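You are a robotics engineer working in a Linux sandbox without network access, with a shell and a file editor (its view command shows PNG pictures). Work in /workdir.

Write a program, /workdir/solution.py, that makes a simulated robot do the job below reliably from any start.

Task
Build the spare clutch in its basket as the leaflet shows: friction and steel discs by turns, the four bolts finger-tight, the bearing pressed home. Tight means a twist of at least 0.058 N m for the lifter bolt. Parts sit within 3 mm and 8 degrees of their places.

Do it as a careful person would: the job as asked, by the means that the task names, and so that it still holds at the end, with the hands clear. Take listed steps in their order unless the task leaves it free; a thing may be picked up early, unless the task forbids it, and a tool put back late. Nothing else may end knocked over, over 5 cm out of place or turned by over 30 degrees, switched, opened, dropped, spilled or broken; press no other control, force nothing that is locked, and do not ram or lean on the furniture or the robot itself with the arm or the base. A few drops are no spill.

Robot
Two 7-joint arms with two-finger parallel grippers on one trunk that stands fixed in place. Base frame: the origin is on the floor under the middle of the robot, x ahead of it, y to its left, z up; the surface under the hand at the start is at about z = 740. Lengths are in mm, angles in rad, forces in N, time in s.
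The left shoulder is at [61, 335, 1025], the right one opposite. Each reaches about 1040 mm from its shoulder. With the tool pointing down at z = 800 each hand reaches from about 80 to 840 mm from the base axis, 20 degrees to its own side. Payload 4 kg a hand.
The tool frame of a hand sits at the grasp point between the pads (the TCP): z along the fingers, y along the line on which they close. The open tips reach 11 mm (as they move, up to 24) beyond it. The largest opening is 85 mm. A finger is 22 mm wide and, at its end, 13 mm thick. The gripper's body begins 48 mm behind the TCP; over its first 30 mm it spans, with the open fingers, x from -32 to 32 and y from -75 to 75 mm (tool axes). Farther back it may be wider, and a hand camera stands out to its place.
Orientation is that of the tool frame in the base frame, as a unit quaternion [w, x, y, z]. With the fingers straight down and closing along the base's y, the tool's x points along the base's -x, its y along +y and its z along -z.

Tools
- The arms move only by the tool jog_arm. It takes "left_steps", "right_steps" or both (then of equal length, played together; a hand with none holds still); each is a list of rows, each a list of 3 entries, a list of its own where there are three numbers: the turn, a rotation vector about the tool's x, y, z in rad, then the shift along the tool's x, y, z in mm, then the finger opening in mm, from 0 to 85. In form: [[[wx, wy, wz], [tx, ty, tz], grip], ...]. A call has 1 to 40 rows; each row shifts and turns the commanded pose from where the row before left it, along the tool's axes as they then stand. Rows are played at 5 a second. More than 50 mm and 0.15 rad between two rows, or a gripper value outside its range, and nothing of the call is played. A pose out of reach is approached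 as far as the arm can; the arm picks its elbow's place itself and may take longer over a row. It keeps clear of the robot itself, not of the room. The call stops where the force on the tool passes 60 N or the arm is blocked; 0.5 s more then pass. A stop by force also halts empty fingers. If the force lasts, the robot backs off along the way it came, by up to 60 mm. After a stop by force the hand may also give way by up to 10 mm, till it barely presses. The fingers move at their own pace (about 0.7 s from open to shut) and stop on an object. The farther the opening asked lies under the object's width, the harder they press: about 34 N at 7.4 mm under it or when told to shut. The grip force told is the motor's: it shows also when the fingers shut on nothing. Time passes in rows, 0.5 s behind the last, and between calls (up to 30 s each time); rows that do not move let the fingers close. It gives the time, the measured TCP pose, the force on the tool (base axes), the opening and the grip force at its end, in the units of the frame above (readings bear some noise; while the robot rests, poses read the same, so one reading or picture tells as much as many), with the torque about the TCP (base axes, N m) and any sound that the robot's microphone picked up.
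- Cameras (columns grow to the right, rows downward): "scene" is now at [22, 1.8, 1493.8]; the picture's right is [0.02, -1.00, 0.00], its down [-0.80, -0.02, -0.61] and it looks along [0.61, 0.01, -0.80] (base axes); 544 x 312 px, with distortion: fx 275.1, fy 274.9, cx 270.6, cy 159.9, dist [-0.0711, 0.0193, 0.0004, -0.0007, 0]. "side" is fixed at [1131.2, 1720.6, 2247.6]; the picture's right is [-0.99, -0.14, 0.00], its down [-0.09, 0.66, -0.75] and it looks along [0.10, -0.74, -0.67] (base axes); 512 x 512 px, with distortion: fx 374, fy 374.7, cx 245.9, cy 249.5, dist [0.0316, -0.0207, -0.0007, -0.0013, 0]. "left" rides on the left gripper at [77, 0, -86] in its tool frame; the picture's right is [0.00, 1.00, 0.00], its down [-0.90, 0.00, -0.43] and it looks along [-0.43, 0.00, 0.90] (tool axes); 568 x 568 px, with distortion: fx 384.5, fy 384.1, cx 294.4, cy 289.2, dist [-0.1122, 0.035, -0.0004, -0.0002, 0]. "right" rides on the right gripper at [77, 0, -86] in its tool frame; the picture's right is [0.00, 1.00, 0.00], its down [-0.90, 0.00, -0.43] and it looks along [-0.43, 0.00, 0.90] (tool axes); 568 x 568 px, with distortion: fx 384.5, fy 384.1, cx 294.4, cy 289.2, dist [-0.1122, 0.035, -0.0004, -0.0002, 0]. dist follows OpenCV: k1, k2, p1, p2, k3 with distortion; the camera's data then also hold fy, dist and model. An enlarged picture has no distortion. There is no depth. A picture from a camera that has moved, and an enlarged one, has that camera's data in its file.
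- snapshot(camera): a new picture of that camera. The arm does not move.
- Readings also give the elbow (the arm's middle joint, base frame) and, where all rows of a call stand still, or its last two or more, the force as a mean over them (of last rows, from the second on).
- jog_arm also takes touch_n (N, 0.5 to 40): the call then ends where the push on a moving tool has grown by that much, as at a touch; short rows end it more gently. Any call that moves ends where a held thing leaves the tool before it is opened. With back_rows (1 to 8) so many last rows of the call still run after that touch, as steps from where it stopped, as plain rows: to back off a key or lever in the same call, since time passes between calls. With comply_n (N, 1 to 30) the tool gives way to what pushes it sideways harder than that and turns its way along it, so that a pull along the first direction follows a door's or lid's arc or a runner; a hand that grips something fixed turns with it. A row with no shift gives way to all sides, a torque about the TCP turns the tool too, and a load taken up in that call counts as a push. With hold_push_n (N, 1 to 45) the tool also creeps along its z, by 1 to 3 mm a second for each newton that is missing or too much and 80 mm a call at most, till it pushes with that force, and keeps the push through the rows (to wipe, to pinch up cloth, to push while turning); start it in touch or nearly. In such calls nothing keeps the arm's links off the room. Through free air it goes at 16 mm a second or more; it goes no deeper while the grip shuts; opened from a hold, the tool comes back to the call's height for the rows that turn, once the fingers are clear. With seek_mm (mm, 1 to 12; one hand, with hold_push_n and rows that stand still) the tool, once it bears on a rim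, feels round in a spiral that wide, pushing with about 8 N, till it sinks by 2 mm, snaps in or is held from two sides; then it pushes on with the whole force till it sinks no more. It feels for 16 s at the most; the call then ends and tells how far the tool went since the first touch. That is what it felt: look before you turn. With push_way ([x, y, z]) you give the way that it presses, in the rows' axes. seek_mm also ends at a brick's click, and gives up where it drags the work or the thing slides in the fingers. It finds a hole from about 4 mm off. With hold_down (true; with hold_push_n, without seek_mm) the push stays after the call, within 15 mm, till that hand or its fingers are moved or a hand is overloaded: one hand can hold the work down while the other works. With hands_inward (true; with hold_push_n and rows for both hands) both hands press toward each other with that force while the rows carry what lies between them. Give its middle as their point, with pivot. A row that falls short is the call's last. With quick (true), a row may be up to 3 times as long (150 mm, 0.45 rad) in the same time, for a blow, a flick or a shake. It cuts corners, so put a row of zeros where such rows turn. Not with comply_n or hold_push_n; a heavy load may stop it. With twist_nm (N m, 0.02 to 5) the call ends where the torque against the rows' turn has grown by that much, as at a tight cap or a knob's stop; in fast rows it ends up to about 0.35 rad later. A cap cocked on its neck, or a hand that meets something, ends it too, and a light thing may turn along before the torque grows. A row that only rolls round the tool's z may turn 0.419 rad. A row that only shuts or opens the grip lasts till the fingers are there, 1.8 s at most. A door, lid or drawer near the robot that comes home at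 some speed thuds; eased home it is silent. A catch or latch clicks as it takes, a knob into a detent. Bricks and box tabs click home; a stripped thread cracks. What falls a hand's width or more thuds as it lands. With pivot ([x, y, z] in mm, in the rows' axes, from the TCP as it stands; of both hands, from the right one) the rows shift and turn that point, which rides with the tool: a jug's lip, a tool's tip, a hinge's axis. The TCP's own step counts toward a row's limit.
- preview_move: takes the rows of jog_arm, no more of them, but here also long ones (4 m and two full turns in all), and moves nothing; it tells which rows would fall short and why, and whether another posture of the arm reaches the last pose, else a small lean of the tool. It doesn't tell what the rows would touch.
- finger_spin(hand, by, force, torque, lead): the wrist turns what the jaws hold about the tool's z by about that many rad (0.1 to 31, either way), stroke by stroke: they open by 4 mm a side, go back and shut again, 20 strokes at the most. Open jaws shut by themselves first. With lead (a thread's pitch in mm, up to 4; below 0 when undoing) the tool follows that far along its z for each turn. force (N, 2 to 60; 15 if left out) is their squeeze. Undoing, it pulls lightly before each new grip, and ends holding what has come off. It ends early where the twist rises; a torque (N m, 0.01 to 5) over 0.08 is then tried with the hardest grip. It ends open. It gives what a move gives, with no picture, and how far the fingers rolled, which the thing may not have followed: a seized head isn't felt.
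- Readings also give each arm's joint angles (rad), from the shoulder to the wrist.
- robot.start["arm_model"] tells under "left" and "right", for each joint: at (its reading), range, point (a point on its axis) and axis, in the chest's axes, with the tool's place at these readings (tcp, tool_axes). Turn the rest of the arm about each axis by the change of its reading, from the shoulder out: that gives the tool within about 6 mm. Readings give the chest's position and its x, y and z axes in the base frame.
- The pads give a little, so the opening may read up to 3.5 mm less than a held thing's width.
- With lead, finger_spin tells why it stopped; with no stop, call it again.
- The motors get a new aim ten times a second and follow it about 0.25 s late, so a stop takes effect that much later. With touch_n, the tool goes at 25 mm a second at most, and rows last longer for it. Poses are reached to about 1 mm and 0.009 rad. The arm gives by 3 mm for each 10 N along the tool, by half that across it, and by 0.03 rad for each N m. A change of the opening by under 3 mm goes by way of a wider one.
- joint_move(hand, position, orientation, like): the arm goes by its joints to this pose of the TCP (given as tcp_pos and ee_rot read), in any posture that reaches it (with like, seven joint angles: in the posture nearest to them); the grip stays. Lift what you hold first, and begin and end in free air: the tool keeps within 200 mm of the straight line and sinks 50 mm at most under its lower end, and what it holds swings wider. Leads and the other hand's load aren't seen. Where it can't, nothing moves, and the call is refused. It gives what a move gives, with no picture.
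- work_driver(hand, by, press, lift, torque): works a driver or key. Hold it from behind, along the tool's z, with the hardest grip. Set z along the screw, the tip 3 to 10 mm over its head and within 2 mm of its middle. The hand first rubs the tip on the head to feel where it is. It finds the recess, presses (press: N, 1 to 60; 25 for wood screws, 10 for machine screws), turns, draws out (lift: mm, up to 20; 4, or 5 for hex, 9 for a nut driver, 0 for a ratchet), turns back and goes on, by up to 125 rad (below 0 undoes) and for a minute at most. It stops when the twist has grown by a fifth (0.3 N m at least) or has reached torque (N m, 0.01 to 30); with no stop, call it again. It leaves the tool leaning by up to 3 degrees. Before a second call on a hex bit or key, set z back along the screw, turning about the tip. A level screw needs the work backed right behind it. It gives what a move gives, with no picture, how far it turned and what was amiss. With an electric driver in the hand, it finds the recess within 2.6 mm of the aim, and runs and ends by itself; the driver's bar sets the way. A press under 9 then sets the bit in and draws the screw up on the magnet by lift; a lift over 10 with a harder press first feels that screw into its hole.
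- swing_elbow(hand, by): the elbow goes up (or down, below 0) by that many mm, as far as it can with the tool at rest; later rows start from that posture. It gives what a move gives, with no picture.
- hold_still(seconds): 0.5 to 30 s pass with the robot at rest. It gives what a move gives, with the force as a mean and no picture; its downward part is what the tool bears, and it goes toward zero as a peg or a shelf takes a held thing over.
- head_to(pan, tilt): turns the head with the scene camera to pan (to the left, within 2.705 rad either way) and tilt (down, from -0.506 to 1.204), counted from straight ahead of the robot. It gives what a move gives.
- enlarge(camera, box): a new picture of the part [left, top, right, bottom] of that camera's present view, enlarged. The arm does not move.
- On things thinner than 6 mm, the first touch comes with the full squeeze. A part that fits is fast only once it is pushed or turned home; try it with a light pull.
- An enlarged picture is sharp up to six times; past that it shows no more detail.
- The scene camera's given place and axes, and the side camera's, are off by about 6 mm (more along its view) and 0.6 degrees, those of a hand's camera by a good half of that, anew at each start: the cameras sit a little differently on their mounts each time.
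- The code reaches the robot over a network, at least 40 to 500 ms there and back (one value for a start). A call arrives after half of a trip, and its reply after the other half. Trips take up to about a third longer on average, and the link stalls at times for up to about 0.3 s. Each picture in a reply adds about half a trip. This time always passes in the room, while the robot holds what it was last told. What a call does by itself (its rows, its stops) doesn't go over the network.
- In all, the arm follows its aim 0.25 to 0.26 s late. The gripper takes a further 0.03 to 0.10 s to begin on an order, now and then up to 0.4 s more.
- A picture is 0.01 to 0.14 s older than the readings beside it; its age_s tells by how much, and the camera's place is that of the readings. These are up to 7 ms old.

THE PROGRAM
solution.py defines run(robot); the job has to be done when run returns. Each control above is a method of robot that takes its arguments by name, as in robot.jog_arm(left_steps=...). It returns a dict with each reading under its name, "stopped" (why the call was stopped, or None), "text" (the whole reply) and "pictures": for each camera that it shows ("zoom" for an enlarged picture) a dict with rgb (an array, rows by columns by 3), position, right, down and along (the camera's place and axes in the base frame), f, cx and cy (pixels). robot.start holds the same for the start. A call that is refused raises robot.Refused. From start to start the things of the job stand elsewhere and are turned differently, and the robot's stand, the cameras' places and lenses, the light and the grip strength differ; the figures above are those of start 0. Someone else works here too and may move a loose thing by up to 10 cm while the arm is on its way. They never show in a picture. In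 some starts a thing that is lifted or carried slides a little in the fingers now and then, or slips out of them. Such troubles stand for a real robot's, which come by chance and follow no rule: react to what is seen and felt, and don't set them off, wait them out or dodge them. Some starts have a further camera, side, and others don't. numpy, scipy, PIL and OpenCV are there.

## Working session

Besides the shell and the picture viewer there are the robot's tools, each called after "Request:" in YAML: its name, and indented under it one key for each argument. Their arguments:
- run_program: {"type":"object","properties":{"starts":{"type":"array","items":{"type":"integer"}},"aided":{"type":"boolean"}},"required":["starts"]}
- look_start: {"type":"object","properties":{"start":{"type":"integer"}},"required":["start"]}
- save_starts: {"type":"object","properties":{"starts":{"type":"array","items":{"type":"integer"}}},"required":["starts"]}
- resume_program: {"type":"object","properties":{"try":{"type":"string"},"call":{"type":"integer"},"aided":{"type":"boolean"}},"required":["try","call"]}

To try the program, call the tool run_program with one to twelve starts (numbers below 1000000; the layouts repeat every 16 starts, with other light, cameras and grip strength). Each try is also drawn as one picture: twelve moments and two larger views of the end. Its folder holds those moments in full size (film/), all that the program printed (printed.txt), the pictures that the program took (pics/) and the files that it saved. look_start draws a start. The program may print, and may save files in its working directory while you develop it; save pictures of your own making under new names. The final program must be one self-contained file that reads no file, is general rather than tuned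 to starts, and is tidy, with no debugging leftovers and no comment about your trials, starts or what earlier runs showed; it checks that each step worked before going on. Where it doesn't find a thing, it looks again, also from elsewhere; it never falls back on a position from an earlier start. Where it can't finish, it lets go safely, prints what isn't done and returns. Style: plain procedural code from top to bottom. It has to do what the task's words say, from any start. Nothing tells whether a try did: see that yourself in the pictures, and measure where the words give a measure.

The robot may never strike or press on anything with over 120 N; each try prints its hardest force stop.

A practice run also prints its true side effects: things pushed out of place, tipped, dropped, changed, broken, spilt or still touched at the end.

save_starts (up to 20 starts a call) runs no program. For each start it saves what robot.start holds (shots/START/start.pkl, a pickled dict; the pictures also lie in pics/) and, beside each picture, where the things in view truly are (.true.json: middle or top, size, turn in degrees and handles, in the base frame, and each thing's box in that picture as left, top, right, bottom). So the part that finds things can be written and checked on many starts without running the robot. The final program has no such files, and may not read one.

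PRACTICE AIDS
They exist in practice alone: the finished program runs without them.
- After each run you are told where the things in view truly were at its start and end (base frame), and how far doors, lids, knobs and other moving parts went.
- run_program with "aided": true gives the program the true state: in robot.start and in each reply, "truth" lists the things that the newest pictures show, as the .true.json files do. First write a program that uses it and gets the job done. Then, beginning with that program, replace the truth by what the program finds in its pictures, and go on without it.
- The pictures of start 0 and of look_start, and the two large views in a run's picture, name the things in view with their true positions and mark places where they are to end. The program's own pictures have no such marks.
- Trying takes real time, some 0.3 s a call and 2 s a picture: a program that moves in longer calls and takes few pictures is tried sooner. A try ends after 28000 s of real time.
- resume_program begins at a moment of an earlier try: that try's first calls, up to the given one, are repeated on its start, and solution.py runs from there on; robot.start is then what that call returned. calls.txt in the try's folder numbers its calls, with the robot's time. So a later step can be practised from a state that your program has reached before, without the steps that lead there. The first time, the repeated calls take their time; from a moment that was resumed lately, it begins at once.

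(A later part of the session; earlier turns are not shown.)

```bash
cd /workdir; cat src/30_vision.py src/40_arm.py
```

```text
# ---------------------------------------------------------------- pictures

def view_of(picture, hand=None):
    """A picture without distortion, with its camera's pose as the robot tells it."""
    rgb = picture['rgb']
    lens = np.array([[picture['f'], 0, picture['cx']], [0, picture.get('fy', picture['f']), picture['cy']], [0, 0, 1]])
    if 'dist' in picture:
        rgb = cv2.undistort(rgb, lens, np.array(picture['dist']))
    camera = shift(*picture['position'])
    camera[:3, :3] = Rotation.from_matrix(np.c_[picture['right'], picture['down'], picture['along']]).as_matrix()
    image = cv2.GaussianBlur(rgb.astype(np.float32), (0, 0), 0.9) + 25
    return dict(image=image, lens=lens, told=camera, hand=hand, clear=np.ones(rgb.shape[:2], np.float32))


def camera_of(view):
    return view['told'] @ state['mount'].get(view['hand'], np.eye(4))


def pixels(view, points):
    """Where points of the camera's frame lie in the picture."""
    spots = points @ view['lens'].T
    return spots[..., :2] / np.maximum(spots[..., 2:], 1)


def sample(image, spots):
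    spots = np.atleast_3d(spots).astype(np.float32)
    return cv2.remap(image, spots[..., 0], spots[..., 1], cv2.INTER_LINEAR, borderMode=cv2.BORDER_CONSTANT)


def outline_in(view, shape, in_camera):
    """The part's edges that this view shows: points, pixels, unit normals and pixels per mm."""
    points, along = edges_seen(shape, inverse(in_camera)[:3, 3])
    spots = pixels(view, moved(in_camera, points))
    along = pixels(view, moved(in_camera, points + 0.1 * along)) - spots
    normals = np.c_[-along[:, 1], along[:, 0]] / (np.hypot(*along.T)[:, None] + 1e-9)
    shown = sample(view['clear'], spots[None])[0] > 0.99
    return points[shown], spots[shown], normals[shown], view['lens'][0, 0] / max(in_camera[2, 3], 50)


def nearest_edges(view, spots, normals, reach):
    """Pixels from each spot to the likeliest edge along its normal, and how distinct that edge is."""
    steps = np.linspace(-1.5 * reach, 1.5 * reach, 2 * int(max(6, 1.5 * reach)) + 1)
    line = spots[:, None] + normals[:, None] * steps[:, None]
    across, sideways = normals[:, None], np.c_[normals[:, 1], -normals[:, 0]][:, None]
    slope = sum(sample(view['image'], line + k * sideways + across) - sample(view['image'], line + k * sideways - across)
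                for k in (-2, 0, 2)) / 3
    drift = sample(view['image'], line + sideways) - sample(view['image'], line - sideways)
    gain = (sample(view['clear'], line) > 0.99) / (sample(view['image'], line).mean((1, 2))[:, None] + 1)
    strength = gain * np.linalg.norm(slope, axis=2)
    clean = np.maximum(strength - gain * np.linalg.norm(drift, axis=2), 0)
    before, middle, after = strength[:, :-2], strength[:, 1:-1], strength[:, 2:]
    merit = np.sqrt(clean[:, 1:-1]) * np.exp(-0.7 * (steps[1:-1] / reach) ** 2) * ((middle > before) & (middle >= after))
    rows, best = np.arange(len(spots)), merit.argmax(1)
    before, middle, after = before[rows, best], middle[rows, best], after[rows, best]
    miss = steps[best + 1] + (steps[1] - steps[0]) * 0.5 * (after - before) / np.maximum(2 * middle - before - after, 1e-6)
    clean = clean[rows, best + 1] * (merit[rows, best] > 0)
    return miss, clean ** 2 / (clean ** 2 + 0.04 ** 2)


def fit_edges(shape, views, in_camera, spread, reaches, start=0):
    """Adjusts the unknowns of in_camera(unknowns, view) until the part's edges lie on those of the views.

    Returns them and, for each view, the share of the edges that it bears out.  Blur makes a part look a
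    little larger or smaller than it is, so its apparent size is one more unknown.
    """
    def pose_in(view, unknowns):
        pose = in_camera(unknowns[:-1] * spread, view)
        return placed(pose, pose[:3, 3] * (1 + unknowns[-1] * 0.15 / shape['radius']))

    unknowns, count = np.r_[start / spread, 0], len(spread) + 1
    for reach in reaches:
        rows = []
        for view in views:
            points, spots, normals, scale = outline_in(view, shape, pose_in(view, unknowns))
            if len(points) < 12:
                return unknowns[:-1] * spread, np.zeros(len(views))
            miss, weight = nearest_edges(view, spots, normals, max(reach * scale, 2.0))
            slopes = [((pixels(view, moved(pose_in(view, unknowns + nudge), points)) - spots) * normals).sum(1)
                      for nudge in 1e-3 * np.eye(count)]
            rows.append(np.c_[np.transpose(slopes) * 1e3 / scale, miss / scale, weight,
                              np.full(len(miss), max(reach / 2.5, 0.8 / scale))])
        slopes, (miss, weight, tolerance) = np.vstack(rows)[:, :count], np.vstack(rows)[:, count:].T
        step = np.zeros(count)
        for widen in (2, 1, 1, 1):
            trust = weight / (1 + ((miss - slopes @ step) / (widen * tolerance)) ** 2) ** 2 / (8 * tolerance ** 2)
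            step = np.linalg.solve(slopes.T * trust @ slopes + np.eye(count), slopes.T * trust @ miss - unknowns)
        unknowns += step
    support = [row[:, -2] * np.exp(-0.25 * ((row[:, -3] - row[:, :count] @ step) / row[:, -1]) ** 2) for row in rows]
    return unknowns[:-1] * spread, np.array([share.mean() for share in support])


def tinted(image, tint, pitch):
    """How much each pixel looks like the tint: a hue, given as (warm or cold, greenness), or a small 'dark' spot."""
    warmth = image[..., 0] - image[..., 2]
    if tint == 'dark':
        light, half = image.max(2), int(14 / pitch)
        ends = np.rint(circle(half, half, half, 12)).astype(int).tolist()
        lines = [cv2.line(np.zeros((2 * half + 1,) * 2, np.uint8), a, b, 1) for a, b in zip(ends, ends[6:])]
        shade = np.min([cv2.morphologyEx(light, cv2.MORPH_BLACKHAT, line, borderType=cv2.BORDER_REPLICATE) for line in lines], 0)
        return np.clip((shade - 0.05) / 0.25, 0, 1) * np.exp(-(warmth / 0.4) ** 4)
    greenness = image[..., 1] - (image[..., 0] + image[..., 2]) / 2
    return np.clip((tint[0] * warmth - 0.2) / 0.2, 0, 1) * np.exp(-((greenness - tint[0] * tint[1] * warmth) / 0.09) ** 2)


def plan_of(view, corner, size, pitch, tint):
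    """The view laid on a level square from this corner: two layers of edge directions and one of the tint."""
    to_camera = inverse(camera_of(view))
    lay = view['lens'] @ np.c_[to_camera[:3, :2] * pitch, moved(to_camera, corner)]
    shrink = pitch * view['lens'][0, 0] / max((lay @ [size / 2, size / 2, 1])[2], 50)
    image = cv2.GaussianBlur(view['image'], (0, 0), 0.45 * shrink) if shrink > 1.5 else view['image']
    image, clear = (cv2.warpPerspective(layer, lay, (size, size), flags=cv2.INTER_LINEAR | cv2.WARP_INVERSE_MAP)
                    for layer in (np.log(image), view['clear']))
    clear = (cv2.erode(clear, np.ones((3, 3))) > 0.99).astype(np.float32)
    gx, gy = cv2.Scharr(image, -1, 1, 0) / 16, cv2.Scharr(image, -1, 0, 1) / 16
    energy = (gx * gx + gy * gy).sum(2) + 0.15 ** 2
    colour = tinted(image, tint, pitch) if tint else 0 * clear
    layers = np.dstack([(gx * gx - gy * gy).sum(2) / energy, 2 * (gx * gy).sum(2) / energy, colour])
    return cv2.GaussianBlur(layers * clear[..., None], (0, 0), 0.7)


def on_level(view, points, centre):
    """Where the camera sees the points on the level plane through the centre, counted from there."""
    eye = camera_of(view)[:3, 3]
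    return (eye + (points - eye) * (centre[2] - eye[2]) / (points[:, 2:] - eye[2]) - centre)[:, :2]


def sweep(part, views, poses, reach, pitch):
    """Slides the part level from each of the poses, by up to reach, over the views.

    Returns a square of scores for each pose, and the shift that belongs to each of its rows and columns.
    """
    shape = part['shape']
    centre = np.mean([moved(pose, [0, 0, 0.6 * shape['height']]) for pose in poses], 0)
    steps, margin = int(reach / pitch), int((shape['radius'] + 0.8 * shape['height'] + 6) / pitch)
    scores = np.zeros((len(poses), 2 * steps + 1, 2 * steps + 1), np.float32)
    for view in views:
        plan = plan_of(view, centre - pitch * (steps + margin) * np.array([1, 1, 0]), 2 * (steps + margin) + 1,
                       pitch, part['tint'])
        for score, pose in zip(scores, poses):
            points, along = edges_seen(shape, (inverse(pose) @ camera_of(view))[:3, 3])
            spots, ahead, paint = (on_level(view, moved(pose, marks), centre) / pitch + margin
                                   for marks in (points, points + 0.1 * along, part['paint']))
            way = 2 * np.arctan2(*(ahead - spots).T[::-1])
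            marks = [(spots, -np.cos(way)), (spots, -np.sin(way)), (paint, 1.0)]
            stencil = np.zeros((2 * margin + 1, 2 * margin + 1, 3), np.float32)
            for layer, (spots, weight) in enumerate(marks):
                column, row = np.clip(np.rint(spots).astype(int), 0, 2 * margin).T
                np.add.at(stencil, (row, column, layer), weight / len(spots))
            score += cv2.matchTemplate(plan, stencil, cv2.TM_CCORR) / len(views)
    return scores, (np.arange(2 * steps + 1) - steps) * pitch


def best_matches(part, views, poses, reach, pitch):
    """Each of the poses slid to where it matches best, with its score, the best first."""
    scores, offsets = sweep(part, views, poses, reach, pitch)
    matches = []
    for score, pose in zip(scores, poses):
        row, column = np.unravel_index(score.argmax(), score.shape)
        matches.append((score.max(), shift(offsets[column], offsets[row]) @ pose))
    return sorted(matches, key=lambda match: -match[0])


# ---------------------------------------------------------------- the arms

DETOURS = (0, 0, 25), (0, 0, 60), (-70, 0, 30), (-70, 70, 60), (-70, -70, 60), (-150, 0, 60), (-130, 100, 110)


def call(control, **arguments):
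    reply = getattr(state['robot'], control)(**arguments)
    state['now'].update(reply)
    return reply


def tool_pose(hand):
    pose = shift(*state['now'][hand + '_tcp_pos'] + state['bias'][hand])
    pose[:3, :3] = Rotation.from_quat(np.roll(state['now'][hand + '_ee_rot'], -1)).as_matrix()
    return pose


def opening_of(hand):
    return float(np.clip(state['now'][hand + '_grip_width'], 0, 85))


def angles_of(hand):
    return np.array(state['now'][hand + '_joint angles'])


def arm_at(hand, angles):
    """Tool poses, joint places and joint axes for rows of joint angles."""
    model = state['model'][hand]
    pose = np.tile(state['chest'], (len(angles), 1, 1))
    places, axes = [], []
    for axis, point, at, angle in zip(model['axis'], model['point'], model['at'], angles.T):
        axis = np.array(axis) / np.linalg.norm(axis)
        places.append(pose[:, :3, :3] @ point + pose[:, :3, 3])
        axes.append(pose[:, :3, :3] @ axis)
        joint = np.tile(np.eye(4), (len(angles), 1, 1))
        joint[:, :3, :3] = Rotation.from_rotvec(np.outer(angle - at, axis)).as_matrix()
        joint[:, :3, 3] = point - joint[:, :3, :3] @ point
        pose = pose @ joint
    tool = shift(*model['tcp'])
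    tool[:3, :3] = Rotation.from_matrix(np.transpose(model['tool_axes'])).as_matrix()
    return pose @ tool, np.stack(places, 1), np.stack(axes, 1)


def postures(hand, goals):
    """Joint angles, elbow straight up, for each tool pose, and whether they reach it with some room to spare."""
    goals = np.reshape(goals, (-1, 4, 4))
    _, places, axes = arm_at(hand, np.zeros((1, 7)))
    outward = goals[:, :3, 3] - 310 * goals[:, :3, 2] - places[0, 0]
    angles = np.tile([0, 0.7, 0, 1.3, 0, 1.1, 0], (len(goals), 1))
    angles[:, 0] = np.sign(axes[0, 0, 2]) * np.arctan2(outward[:, 1], outward[:, 0])
    tools, _, axes = arm_at(hand, angles)
    offset = np.linalg.inv(tools) @ goals
    angles[:, 6] = np.sign(axes[0, 6] @ tools[0, :3, 2]) * np.arctan2(offset[:, 1, 0] - offset[:, 0, 1],
                                                                     offset[:, 0, 0] + offset[:, 1, 1])
    for _ in range(18):
        tools, places, axes = arm_at(hand, angles)
        error = np.c_[goals[:, :3, 3] - tools[:, :3, 3], 300 * rotation_vector(goals @ np.linalg.inv(tools))]
        slopes = np.dstack([np.cross(axes, tools[:, None, :3, 3] - places), 300 * axes])
        slopes[:, 2] = 0
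        step = np.linalg.solve(slopes @ slopes.transpose(0, 2, 1) + 100 * np.eye(7), slopes @ error[..., None])[..., 0]
        angles += step / np.maximum(1, np.abs(step).max(1, keepdims=True) / 0.4)
    angles = np.radians(wrapped(np.degrees(angles), 360))
    limits = np.array(state['model'][hand]['range']) + [0.1, -0.1]
    limits[3, 0] = 0.45
    return angles, (np.linalg.norm(error, axis=1) < 1) & ((angles > limits[:, 0]) & (angles < limits[:, 1])).all(1)


def hand_balls(opening):
    """Balls (x, y, z, radius in the tool frame) that fill the hand; the big ones include a margin."""
    half, tip = opening / 2, tip_reach(opening)
    balls = [(x, side * (half + y), tip - z, 2) for side in (-1, 1) for x in (-9, -3, 3, 9) for y in (2, 6.5, 11)
             for z in (2, 12, 24)]
    balls += [(0, side * y, z, radius) for side in (-1, 1)
              for y, z, radius in ((half + 12, tip - 48, 20), (48, -52, 26), (45, -82, 28))]
    balls += [(85, 0, -95, 30), (-45, 0, -100, 28), (-45, 0, -122, 28), (0, 0, -85, 42)]
    return np.array(balls + [(0, 0, z, 54) for z in (-135, -190, -250, -310)])


def block(pose, x, y, top):
    """An obstacle: a box over these ranges of the pose's x and y, from its z = 0 up to top."""
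    return inverse(pose @ shift(np.mean(x), np.mean(y))), np.array([np.ptp(x), np.ptp(y)]) / 2, 0, 0, top


def tube(pose, inner, outer, top):
    """An obstacle: a tube round the pose's z."""
    return inverse(pose), np.zeros(2), inner, outer, top


def clearances(tools, balls, obstacles):
    """For each tool pose, the gap between the balls that ride with it and each obstacle."""
    centres = balls[:, :3] @ tools[:, :3, :3].transpose(0, 2, 1) + tools[:, None, :3, 3]
    gaps = []
    for into, half, inner, outer, top in obstacles:
        points = moved(into, centres)
        beyond = np.abs(points[..., :2]) - half
        flat = np.linalg.norm(np.maximum(beyond, 0), axis=2) + np.minimum(beyond.max(2), 0)
        across = np.maximum(flat - outer, inner - flat if inner else -np.inf)
        along = np.maximum(points[..., 2] - top, -points[..., 2])
        gap = np.hypot(np.maximum(across, 0), np.maximum(along, 0)) + np.minimum(np.maximum(across, along), 0)
        gaps.append((gap - balls[:, 3]).min(1))
    return np.transpose(gaps)


def surroundings():
    """The wall beside the bench, the partition behind it and the leaflet that leans there."""
    bench = state['bench']
    return [block(bench, (-900, 900), (-900, -585), 1500), block(bench, (450, 900), (-900, 900), 700),
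            block(bench @ LEAFLET, (0, 150), (-215, 215), 305)]


def obstacles(but=None):
    """All that a hand must not touch: the surroundings, the bench with its racks and bolt block, and the parts."""
    bench = state['bench']
    fixed = [block(lifted(bench, -100), (-900, 900), (-900, 900), 100), block(bench, (-70, 70), (-75, 75), 11),
             block(bench, (-77, 77), (-402, -368), 16.5)]
    for x, y, half in ((-20, 250, 130), (150, 175, 204)):
        for side in (-1, 1):
            fixed += [block(bench @ shift(x + side * 31, y), (-4, 4), (-half, half), 12),
                      block(bench @ shift(x, y + side * (half - 4)), (-35, 35), (-4, 4), 12)]
    return surroundings() + fixed + [tube(thing['pose'] @ shift(x, y, bottom), inner, outer, top - bottom)
                                     for thing in state['things'] + state['built'] if thing is not but
                                     for x, y, inner, outer, bottom, top in thing['part']['tubes']]


def airspace():
    """What a hand keeps out of on its way: the surroundings, the layer of loose parts and the clutch."""
    bench = state['bench']
    top = max(thing['pose'][2, 3] + thing['part']['shape']['height'] for thing in state['built']) - bench[2, 3]
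    return surroundings() + [block(lifted(bench, -100), (-900, 900), (-900, 900), 142),
                             tube(bench, 0, 66, 60), tube(bench, 0, 38, top)]


def lifted(pose, height):
    return shift(z=height) @ pose


def jog(hand, goal=None, opening=None, pace=30, **guards):
    """Moves the tool on a straight line, by pace in a row, or works the fingers.  Returns why it was stopped, if so."""
    start = state['aim'][hand]
    goal = start if goal is None else goal
    if opening is not None:
        state['grip'][hand] = float(opening)
    way, turning = goal[:3, 3] - start[:3, 3], rotation_vector(inverse(start) @ goal)
    count = int(np.clip(np.ceil(max(np.linalg.norm(way) / pace, np.linalg.norm(turning) / 0.06)), 1, 40))
    frames = [(start @ screw([0, 0, 0, *turning * k / count]))[:3, :3] for k in range(count)]
    rows = [[(turning / count).tolist(), (way / count @ frame).tolist(), state['grip'][hand]] for frame in frames]
    stopped = call('jog_arm', **{hand + '_steps': rows}, **guards)['stopped']
    astray = np.linalg.norm(tool_pose(hand)[:3, 3] - goal[:3, 3]) > 5
    state['aim'][hand] = tool_pose(hand) if stopped or astray else goal
    return stopped


def bear_down(hand, force, rows, **options):
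    """Lets the tool creep straight down until it pushes with this force, for so many rows."""
    still = [[0, 0, 0], [0, 0, 0], state['grip'][hand]]
    call('jog_arm', **{hand + '_steps': [still] * rows}, hold_push_n=force,
         push_way=(-tool_pose(hand)[2, :3]).tolist(), **options)
    state['aim'][hand] = tool_pose(hand)


def swing(hand, goal, angles):
    """Moves the tool to the goal by the joints, which end near these angles.  Tells whether the arm knew a way."""
    quaternion = np.roll(Rotation.from_matrix(goal[:3, :3]).as_quat(), 1)
    try:
        stopped = call('joint_move', hand=hand, position=(goal[:3, 3] - state['bias'][hand]).tolist(),
                       orientation=quaternion.tolist(), like=angles.tolist())['stopped']
    except state['robot'].Refused:
        return False
    state['aim'][hand] = tool_pose(hand) if stopped else goal
    if stopped:
        raise Trouble(f'the {hand} arm was stopped on its way ({stopped})')
    return True


def settle(hand, goal):
    """Brings the tool through free air to a goal near by."""
    if not swing(hand, goal, angles_of(hand)):
        jog(hand, goal, pace=4, touch_n=8)


def rise(hand, height):
    stopped = jog(hand, lifted(state['aim'][hand], height), pace=10)
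    if stopped:
        raise Trouble(f'the {hand} hand was stopped as it rose ({stopped})')


def load_balls(hand):
    """The hand's balls, with rings of them round what it holds."""
    balls = hand_balls(opening_of(hand))
    if hand in state['held']:
        rim = moved(state['held'][hand]['in hand'], hull_of(state['held'][hand]['part']))
        balls = np.vstack([balls, np.c_[rim, np.full(len(rim), 3)]])
    return balls


def hull_of(part, margin=0):
    return ring([part['shape']['radius'] + margin], [0, part['shape']['height']], 12)


def route_gap(hand, stops, balls):
    """The least gap to the airspace's bounds on the way through these postures."""
    path = np.vstack([np.linspace(start, end, 16) for start, end in zip(stops, stops[1:])])
    tools, places, _ = arm_at(hand, path)
    elbows = np.array([shift(*place) for place in places[:, 3]])
    return min(clearances(tools, balls, airspace()).min(),
               clearances(elbows, np.array([[0, 0, 0, 60]]), airspace()).min())


def above_all(pose, balls):
    """The pose raised, if need be, until the balls clear the loose parts and the clutch."""
    tools = np.array([lifted(pose, height) for height in range(0, 160, 4)])
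    return tools[np.argmax(clearances(tools, balls, airspace()[len(surroundings()):]).min(1) > 10)]


def travel(hand, goal):
    """Takes the tool up out of the parts, and across by a clear route to the goal, or to just above it."""
    if state['active'] != hand:
        park(state['active'])
        state['active'] = hand
    balls = load_balls(hand)
    start, end = above_all(state['aim'][hand], balls), above_all(goal, balls)
    if not np.allclose(start, state['aim'][hand]):
        rise(hand, start[2, 3] - state['aim'][hand][2, 3])
    middle = placed(start, (start[:3, 3] + end[:3, 3]) / 2), placed(end, (start[:3, 3] + end[:3, 3]) / 2)
    poses = [end] + [shift(*away) @ pose for pose in (start, *middle, end) for away in DETOURS]
    lengths = np.r_[0, np.tile(np.linalg.norm(DETOURS, axis=1), 4)]
    angles, reached = postures(hand, poses)
    if not reached[0]:
        raise Trouble(f'the {hand} arm does not reach')
    vias = np.flatnonzero(reached)[1:]
    routes = [[0]] + [[via, 0] for via in vias]
    routes += [[one, other, 0] for one in vias for other in vias if one <= len(poses) // 2 < other]
    wanted = min(5, clearances(np.array([start, end]), balls, airspace()).min() - 2)
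    for route in sorted(routes, key=lambda route: lengths[route].sum() + 30 * len(route)):
        if route_gap(hand, [angles_of(hand), *angles[route]], balls) > wanted:
            if all(swing(hand, poses[stop], angles[stop]) for stop in route):
                return
    raise Trouble(f'there is no clear way for the {hand} arm')


def park(hand):
    """Takes the hand back beside its own shoulder, well above the bench."""
    side = 1 if hand == 'left' else -1
    state['active'] = hand
    spots = [shift(330, 20 + side * y, state['bench'][2, 3] + 230) @ turn('z', yaw) @ DOWN
             for y in (350, 320) for yaw in range(0, 360, 30)]
    travel(hand, spots[np.argmin(efforts(hand, spots, load_balls(hand), airspace()))])


def efforts(hand, goals, balls, around, headroom=0):
    """What each tool pose costs in joint travel, stretch and nearness to what is around; inf where it cannot be had.

    With headroom, the arm has to reach that far above the pose as well.
    """
    goals = np.array(goals)
    gaps = clearances(goals, balls, around)
    free, costs = gaps.min(1) > -1.2, np.full(len(goals), np.inf)
    if free.any():
        angles, reached = postures(hand, goals[free])
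        if headroom and reached.any():
            reached &= postures(hand, lifted(goals[free], headroom))[1]
        cost = 3 * np.abs(angles - angles_of(hand)).max(1) + 20 * np.maximum(0.7 - angles[:, 3], 0)
        nearness = 2 * np.maximum(2 - gaps[free], 0) ** 2 + 0.5 * np.maximum(5 - gaps[free], 0)
        costs[free] = np.where(reached, cost + nearness.max(1) + 0.1 * nearness.sum(1), np.inf)
    return costs
```

```bash
cd /workdir; cat src/50_look.py src/55_find.py
```

```text
# ---------------------------------------------------------------- looking

TABLE = 740
EYE = shift(77, 0, -86) @ turn('y', -25.46) @ turn('z', 90)
ROUND_TOUR = (260, 12), (260, 35), (340, 12), (260, 35), (240, 25), (195, 25), (300, 25), (280, 35), (210, 15)


def picture_of(hand, point, radius):
    """An enlarged view of a ball from the hand's camera, with the fingers masked out."""
    tool, whole = tool_pose(hand), state['whole'][hand]
    x, y, depth = moved(inverse(tool @ EYE @ state['mount'].get(hand, np.eye(4))), point)
    squeeze = 1 + whole['dist'][0] * min((x * x + y * y) / depth ** 2, 1)
    size = np.array(whole['rgb'].shape[1::-1])
    half = np.clip(radius * whole['f'] / depth, size[0] / 12, size.min() / 2)
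    middle = np.clip(np.array([x, y]) / depth * squeeze * whole['f'] + [whole['cx'], whole['cy']], half, size - half)
    reply = call('enlarge', camera=hand, box=[int(edge) for edge in (*(middle - half), *(middle + half))])
    view = view_of(reply['pictures']['zoom'], hand)
    view.update(told=shift(*state['bias'][hand]) @ view['told'], tool=tool_pose(hand), opening=opening_of(hand))
    mask_fingers(view)
    return view


def box(pose, xs, ys, zs):
    return moved(pose, [(x, y, z) for x in xs for y in ys for z in zs])


def hide(view, corners):
    """Masks the solid with these corners out of the view."""
    corners = moved(inverse(camera_of(view)), corners)
    points = np.linspace(corners[:, None], corners[None], 12).reshape(-1, 3)
    spots = np.rint(pixels(view, points[points[:, 2] > 20])).astype(np.int32)
    if len(spots):
        cv2.fillConvexPoly(view['clear'], cv2.convexHull(spots), 0)


def mask_fingers(view):
    half, tip, grow = view['opening'] / 2, tip_reach(view['opening']), 0.8 if view['hand'] in state['mount'] else 8
    for side in (-1, 1):
        for wide, inner, outer, low, high in ((11, 0, 7.5, 0, -38), (11, 5, 13.5, -6, -38), (20, -2, 45, -38, -80)):
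            hide(view, box(view['tool'], (-wide - grow, wide + grow),
                           (side * (half + inner - grow), side * (half + outer + grow)), (tip + low + grow, tip + high)))


def viewpoint(point, distance, yaw, tilt):
    """The tool pose that has the point at this distance in the part of its picture that the fingers leave free."""
    tool = turn('z', yaw) @ DOWN @ turn('y', tilt)
    return placed(tool, point - moved(tool @ EYE @ turn('x', 13), [0, 0, distance]))


def look(hand, point, radius, distance, unlike=(), slant=12):
    """Takes the hand's camera to where it sees the point at about this slant, and not as the views in unlike do."""
    poses = [viewpoint(point, distance, yaw, tilt) for yaw in range(0, 360, 15) for tilt in range(-40, 51, 10)]
    sights = np.array([(pose @ EYE)[:3, 3] - point for pose in poses]) / distance
    cost = efforts(hand, poses, hand_balls(opening_of(hand)) + [0, 0, 0, 12], airspace())
    cost += 0.4 * np.abs(np.degrees(np.arccos(sights[:, 2])) - slant) + [0.1 * (180 - lean(pose)) for pose in poses]
    for view in unlike:
        sight = camera_of(view)[:3, 3] - point
        cost += 30 * np.exp(-((sights - sight / np.linalg.norm(sight)) ** 2).sum(1) / 0.3 ** 2)
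        cost += [6 * pose[:3, 0] @ view['tool'][:3, 0] for pose in poses]
    for best in np.argsort(cost)[:min(4, np.isfinite(cost).sum())]:
        try:
            travel(hand, poses[best])
            return picture_of(hand, point, radius)
        except Trouble as trouble:
            print(f'Looking from elsewhere: {trouble}.')
    raise Trouble(f'the {hand} camera cannot be brought there')


def locate_basket():
    """Finds the basket roughly in the first pictures or, failing that, in more from the head."""
    pictures, matches = state['whole'], []
    for pan, tilt in ((0, 0.75), (0.4, 0.95), (-0.4, 0.95), (0, 1.15), (0, 0.92)):
        for view in map(view_of, pictures.values()):
            matches += [best_matches(BASKET, [view], [shift(x, y, TABLE) @ turn('z', yaw) for yaw in (-12, 0, 12)], 75, 3)[0]
                        for x in range(300, 800, 140) for y in range(-280, 281, 140)]
        score, pose = max(matches, key=lambda match: match[0])
        if score > 1:
            break
        call('head_to', pan=pan, tilt=tilt)
        pictures = call('snapshot', camera='scene')['pictures']
    if score < 0.75:
        raise Trouble('the basket is not to be seen')
    state.update(bench=pose, built=[dict(part=BASKET, pose=pose)], last=pose[:3, 3])
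    return state['built'][0]


def solve_mount(hand, views):
    """Finds how the hand's camera sits on its mount, and where the basket is, from views of it from all sides."""
    guess, spread = state['bench'], np.array([5, 5, 7, 0.01, 0.01, 0.01, 20, 20, 10, 0.1])
    starts = [guess @ shift(z=z) @ turn('z', yaw) for z in (-12, -6, 0, 6, 12) for yaw in range(-8, 9, 4)]
    seen = [inverse(view['told']) @ best_matches(BASKET, [view], starts, 35, 1.5)[0][1] for view in views]
    marks = ring([90], [6], 4)

    def bench_at(unknowns):
        return guess @ screw([*unknowns[6:9], 0, 0, unknowns[9]])

    def in_camera(unknowns, view):
        return inverse(view['told'] @ screw(unknowns)) @ bench_at(unknowns)

    def misses(unknowns):
        return np.r_[unknowns, np.ravel([pixels(view, moved(in_camera(unknowns * spread, view), marks))
                                         - pixels(view, moved(pose, marks)) for view, pose in zip(views, seen)]) / 4]

    rough = spread * least_squares(misses, np.zeros(10), loss='soft_l1').x
    unknowns, support = fit_edges(BASKET['shape'], views, in_camera, spread, (4, 4, 3, 2, 1.5, 1, 0.7, 0.5, 0.5), rough)
    return screw(unknowns), bench_at(unknowns), np.sort(support)[1]


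def calibrate(hand):
    """Looks at the basket from several sides to learn how the hand's camera sits.

    The first hand to do so fixes the bench frame; the other one's readings are brought into line with it.
    """
    views = []
    for distance, slant in ROUND_TOUR:
        views.append(look(hand, moved(state['bench'], [0, 0, 15]), 115, distance, views, slant))
        if len(views) >= 6:
            mount, bench, support = solve_mount(hand, views[-6:])
            if support > 0.42:
                break
    else:
        raise Trouble(f'the {hand} camera does not make out the basket')
    if state['mount']:
        state['bias'][hand] = state['bench'][:3, 3] - bench[:3, 3]
        state['aim'][hand] = shift(*state['bias'][hand]) @ state['aim'][hand]
        bench = state['bench'] @ turn('z', heading(inverse(state['bench']) @ bench) / 2)
    state['bench'] = state['built'][0]['pose'] = bench
    state['mount'][hand] = mount


# ---------------------------------------------------------------- finding parts

FREE = 5, 5, 4, 0.12, 0.12, 0.2
UPRIGHT = 5, 5, 0.5, 0.003, 0.003, 0.2
REGIONS = {'left': ((-125, 245), (-40, 470)), 'right': ((-125, 400), (-560, -40))}


def middle_of(part, pose):
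    return moved(pose, [0, 0, part['shape']['height'] / 2])


def refine(part, pose, views, spread, first=2.5):
    """The pose adjusted, within about this spread, to the edges in the views, and how well they bear it out.

    The last view decides where the part is: one taken from another posture of the arm may be a little off.
    """
    pivot = shift(z=part['shape']['height'] / 2)

    def adjusted(move):
        return about(pose @ pivot, move[:6]) @ inverse(pivot)

    def in_camera(move, view):
        return shift(*move[6:] * (view is not views[-1])) @ inverse(camera_of(view)) @ adjusted(move)

    spread = np.r_[spread, [0.4, 0.4][:2 * len(views) - 2]]
    move, support = fit_edges(part['shape'], views, in_camera, spread, np.geomspace(first, 0.35, 7))
    return adjusted(move), support.min()


def likeness(part, pose, view):
    """How much of the part's tint shows where it should."""
    if part['tint'] is None:
        return 1.0
    middle, margin = middle_of(part, pose), int(part['shape']['radius']) + 35
    plan = plan_of(view, middle - [margin, margin, 0], 2 * margin + 1, 1, part['tint'])
    return sample(plan, on_level(view, moved(pose, part['paint']), middle)[None] + margin)[..., 2].mean()


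def best_turn(part, pose, views, spread, count=5):
    """The best fit from this pose and from some turns of it about the part's axis."""
    count = count if part['period'] > 15 else 1
    turns = [turn('z', wrapped(k * part['period'] / count, part['period'])) for k in range(count)]
    return max((refine(part, pose @ yaw, views, spread) for yaw in turns), key=lambda fit: fit[1])


def closer(part, views, spot, reach, tries):
    """The pose in which the part lies within reach of this spot, and how well the views bear it out."""
    def fitted(pose, count=1):
        pose, support = best_turn(part, pose, views, UPRIGHT if lean(pose) < 1 else FREE, count)
        return pose, support - 0.05 * (lean(pose) > 1)

    pitch = np.clip(part['shape']['radius'] / 30, 0.6, 1.5)
    poses = [pose for _, pose in best_matches(part, views, [spot @ lie for lie in part['lies']], reach, pitch)]
    level = {round(pose[2, 3]): pose for pose in poses[::-1] if lean(pose) < 1}
    slanted = [pose for pose in poses[:2 * tries] if lean(pose) > 1]
    best = max(map(fitted, [*level.values(), *slanted]), key=lambda fit: fit[1])
    return fitted(best[0], 5) if tries > 1 else best


def crowded(thing, others):
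    """Whether the thing is off the table, or where the basket or one of the others is."""
    middle = middle_of(thing['part'], thing['pose'])
    x, y, _ = moved(inverse(state['bench']), middle)
    if not (-130 < x < 445 and -565 < y < 480) or np.hypot(x, y) < 70 or np.hypot(abs(x) - 59, abs(y) - 64) < 9:
        return True
    return any(np.hypot(*(middle - middle_of(other['part'], other['pose']))[:2]) < other['part']['tubes'][0][3] + 4
               for other in others)


def notice(view, point, reach):
    """Brings the list of loose things up to date with what the view shows within reach of the point."""
    hide(view, box(state['bench'] @ LEAFLET, (0, 5), (-215, 215), (0, 305)))
    table, rest = shift(*point[:2], state['bench'][2, 3]), dict(view, clear=view['clear'].copy())
    things = []
    for part in PARTS:
        for spot in glimpses(part, rest, table, reach):
            if not crowded(dict(part=part, pose=spot), things):
                pose, support = closer(part, [rest], spot, 14, 1)
                merit = support + 0.3 * likeness(part, pose, rest)
                thing = dict(part=part, pose=pose, view=view, level=table[2, 3], merit=merit)
                if support > 0.5 and merit > (0.72 if part['tint'] else 0.85) and not crowded(thing, things):
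                    things.append(thing)
        for thing in state['things']:
            if thing['part'] is part and not crowded(thing, things) and not in_sight(thing, view, point, reach):
                things.append(thing)
        for thing in things:
            if thing['part'] is part and not part['tubes'][0][2]:
                hide(rest, moved(thing['pose'], ring([part['tubes'][0][3] + 1], [0, part['tubes'][0][5]], 12)))
    state['things'] = things


def glimpses(part, view, table, reach):
    """Spots on the table where the view shows something like the part, the likeliest first."""
    pitch = np.clip(part['shape']['radius'] / 12, 1.5, 2.5)
    few = part['lies'][::len(part['lies']) // 6 + 1]
    scores, offsets = sweep(part, [view], [table @ lie for lie in few], reach, pitch)
    scores, across = scores.max(0), 2 * int(part['shape']['radius'] / pitch) + 1
    peaks = (scores == cv2.dilate(scores, np.ones((across, across)))) & (scores > part['glimpse'])
    best = np.argwhere(peaks)[np.argsort(-scores[peaks])][:8]
    return [shift(offsets[column], offsets[row]) @ table for row, column in best]


def in_sight(thing, view, point, reach):
    rim = moved(inverse(camera_of(view)) @ thing['pose'], hull_of(thing['part'], 4))
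    clear = sample(view['clear'], pixels(view, rim)[None])
    return clear.min() > 0.99 and np.abs(thing['pose'][:2, 3] - point[:2]).max() < reach - 15


def hand_for(point):
    """The hand on the point's side of the basket; near the middle, the one that is at work."""
    side = moved(inverse(state['bench']), point)[1]
    return state['active'] if abs(side) < 100 else HANDS[int(side < 0)]


def survey(point, distance, slant=12):
    """Looks at the table round the point and notes what lies there.  Returns the view, if one could be had."""
    try:
        view = look(hand_for(point), point, 0.41 * distance, distance, slant=slant)
    except Trouble as trouble:
        print(f'A place was not seen: {trouble}.')
        return None
    notice(view, point, distance / 2)
    return view


def tiles(hand, pitch):
    """Points about this far apart all over the hand's side of the table, but for what is behind the leaflet."""
    xs, ys = (np.linspace(low, high, 2 * round((high - low) / pitch) + 1)[1::2] for low, high in REGIONS[hand])
    return [moved(state['bench'], [x, y, 10]) for y in ys for x in xs if x < 245 or y < -150]


def find(part, tried):
    """A loose part of this kind, seen just now; the places in tried have led to nothing before.

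    Looks where one was seen last, then round that place, then all over the table, more closely each time.
    """
    def failures(thing):
        return sum(apart(thing['pose'], pose) < 10 for pose in tried)

    def known():
        things = [thing for thing in state['things'] if thing['part'] is part and failures(thing) < 3]
        return sorted(things, key=lambda thing: (failures(thing),
                                                 apart(thing['pose'], state['bench']) - 500 * thing['merit']))

    hands = sorted(HANDS, key=lambda hand: hand != state['active'])
    searches = [(distance, slant, tiles(hand, pitch))
                for distance, slant, pitch in ((380, 12, 230), (290, 28, 170), (230, 20, 130)) for hand in hands]
    last = state['last']
    for _ in range(80):
        if known():
            thing = known()[0]
            forget(thing)
            last = middle_of(part, thing['pose'])
            view = survey(last, 215 + 3 * part['shape']['radius'])
            if not any(thing['view'] is view for thing in known()):
                searches.insert(0, (380, 20, [last]))
        elif searches:
            distance, slant, points = searches[0]
            view = survey(points.pop(np.argmin(np.linalg.norm(np.array(points) - last, axis=1))), distance, slant)
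            searches = searches[not points:]
        else:
            break
        seen = [thing for thing in known() if thing['view'] is view]
        if seen:
            return min(seen, key=lambda thing: (failures(thing), np.linalg.norm(thing['pose'][:3, 3] - last)))
    raise Trouble(f'no {part["name"]} is to be seen')


def forget(thing):
    state['things'] = [other for other in state['things'] if other is not thing]
```

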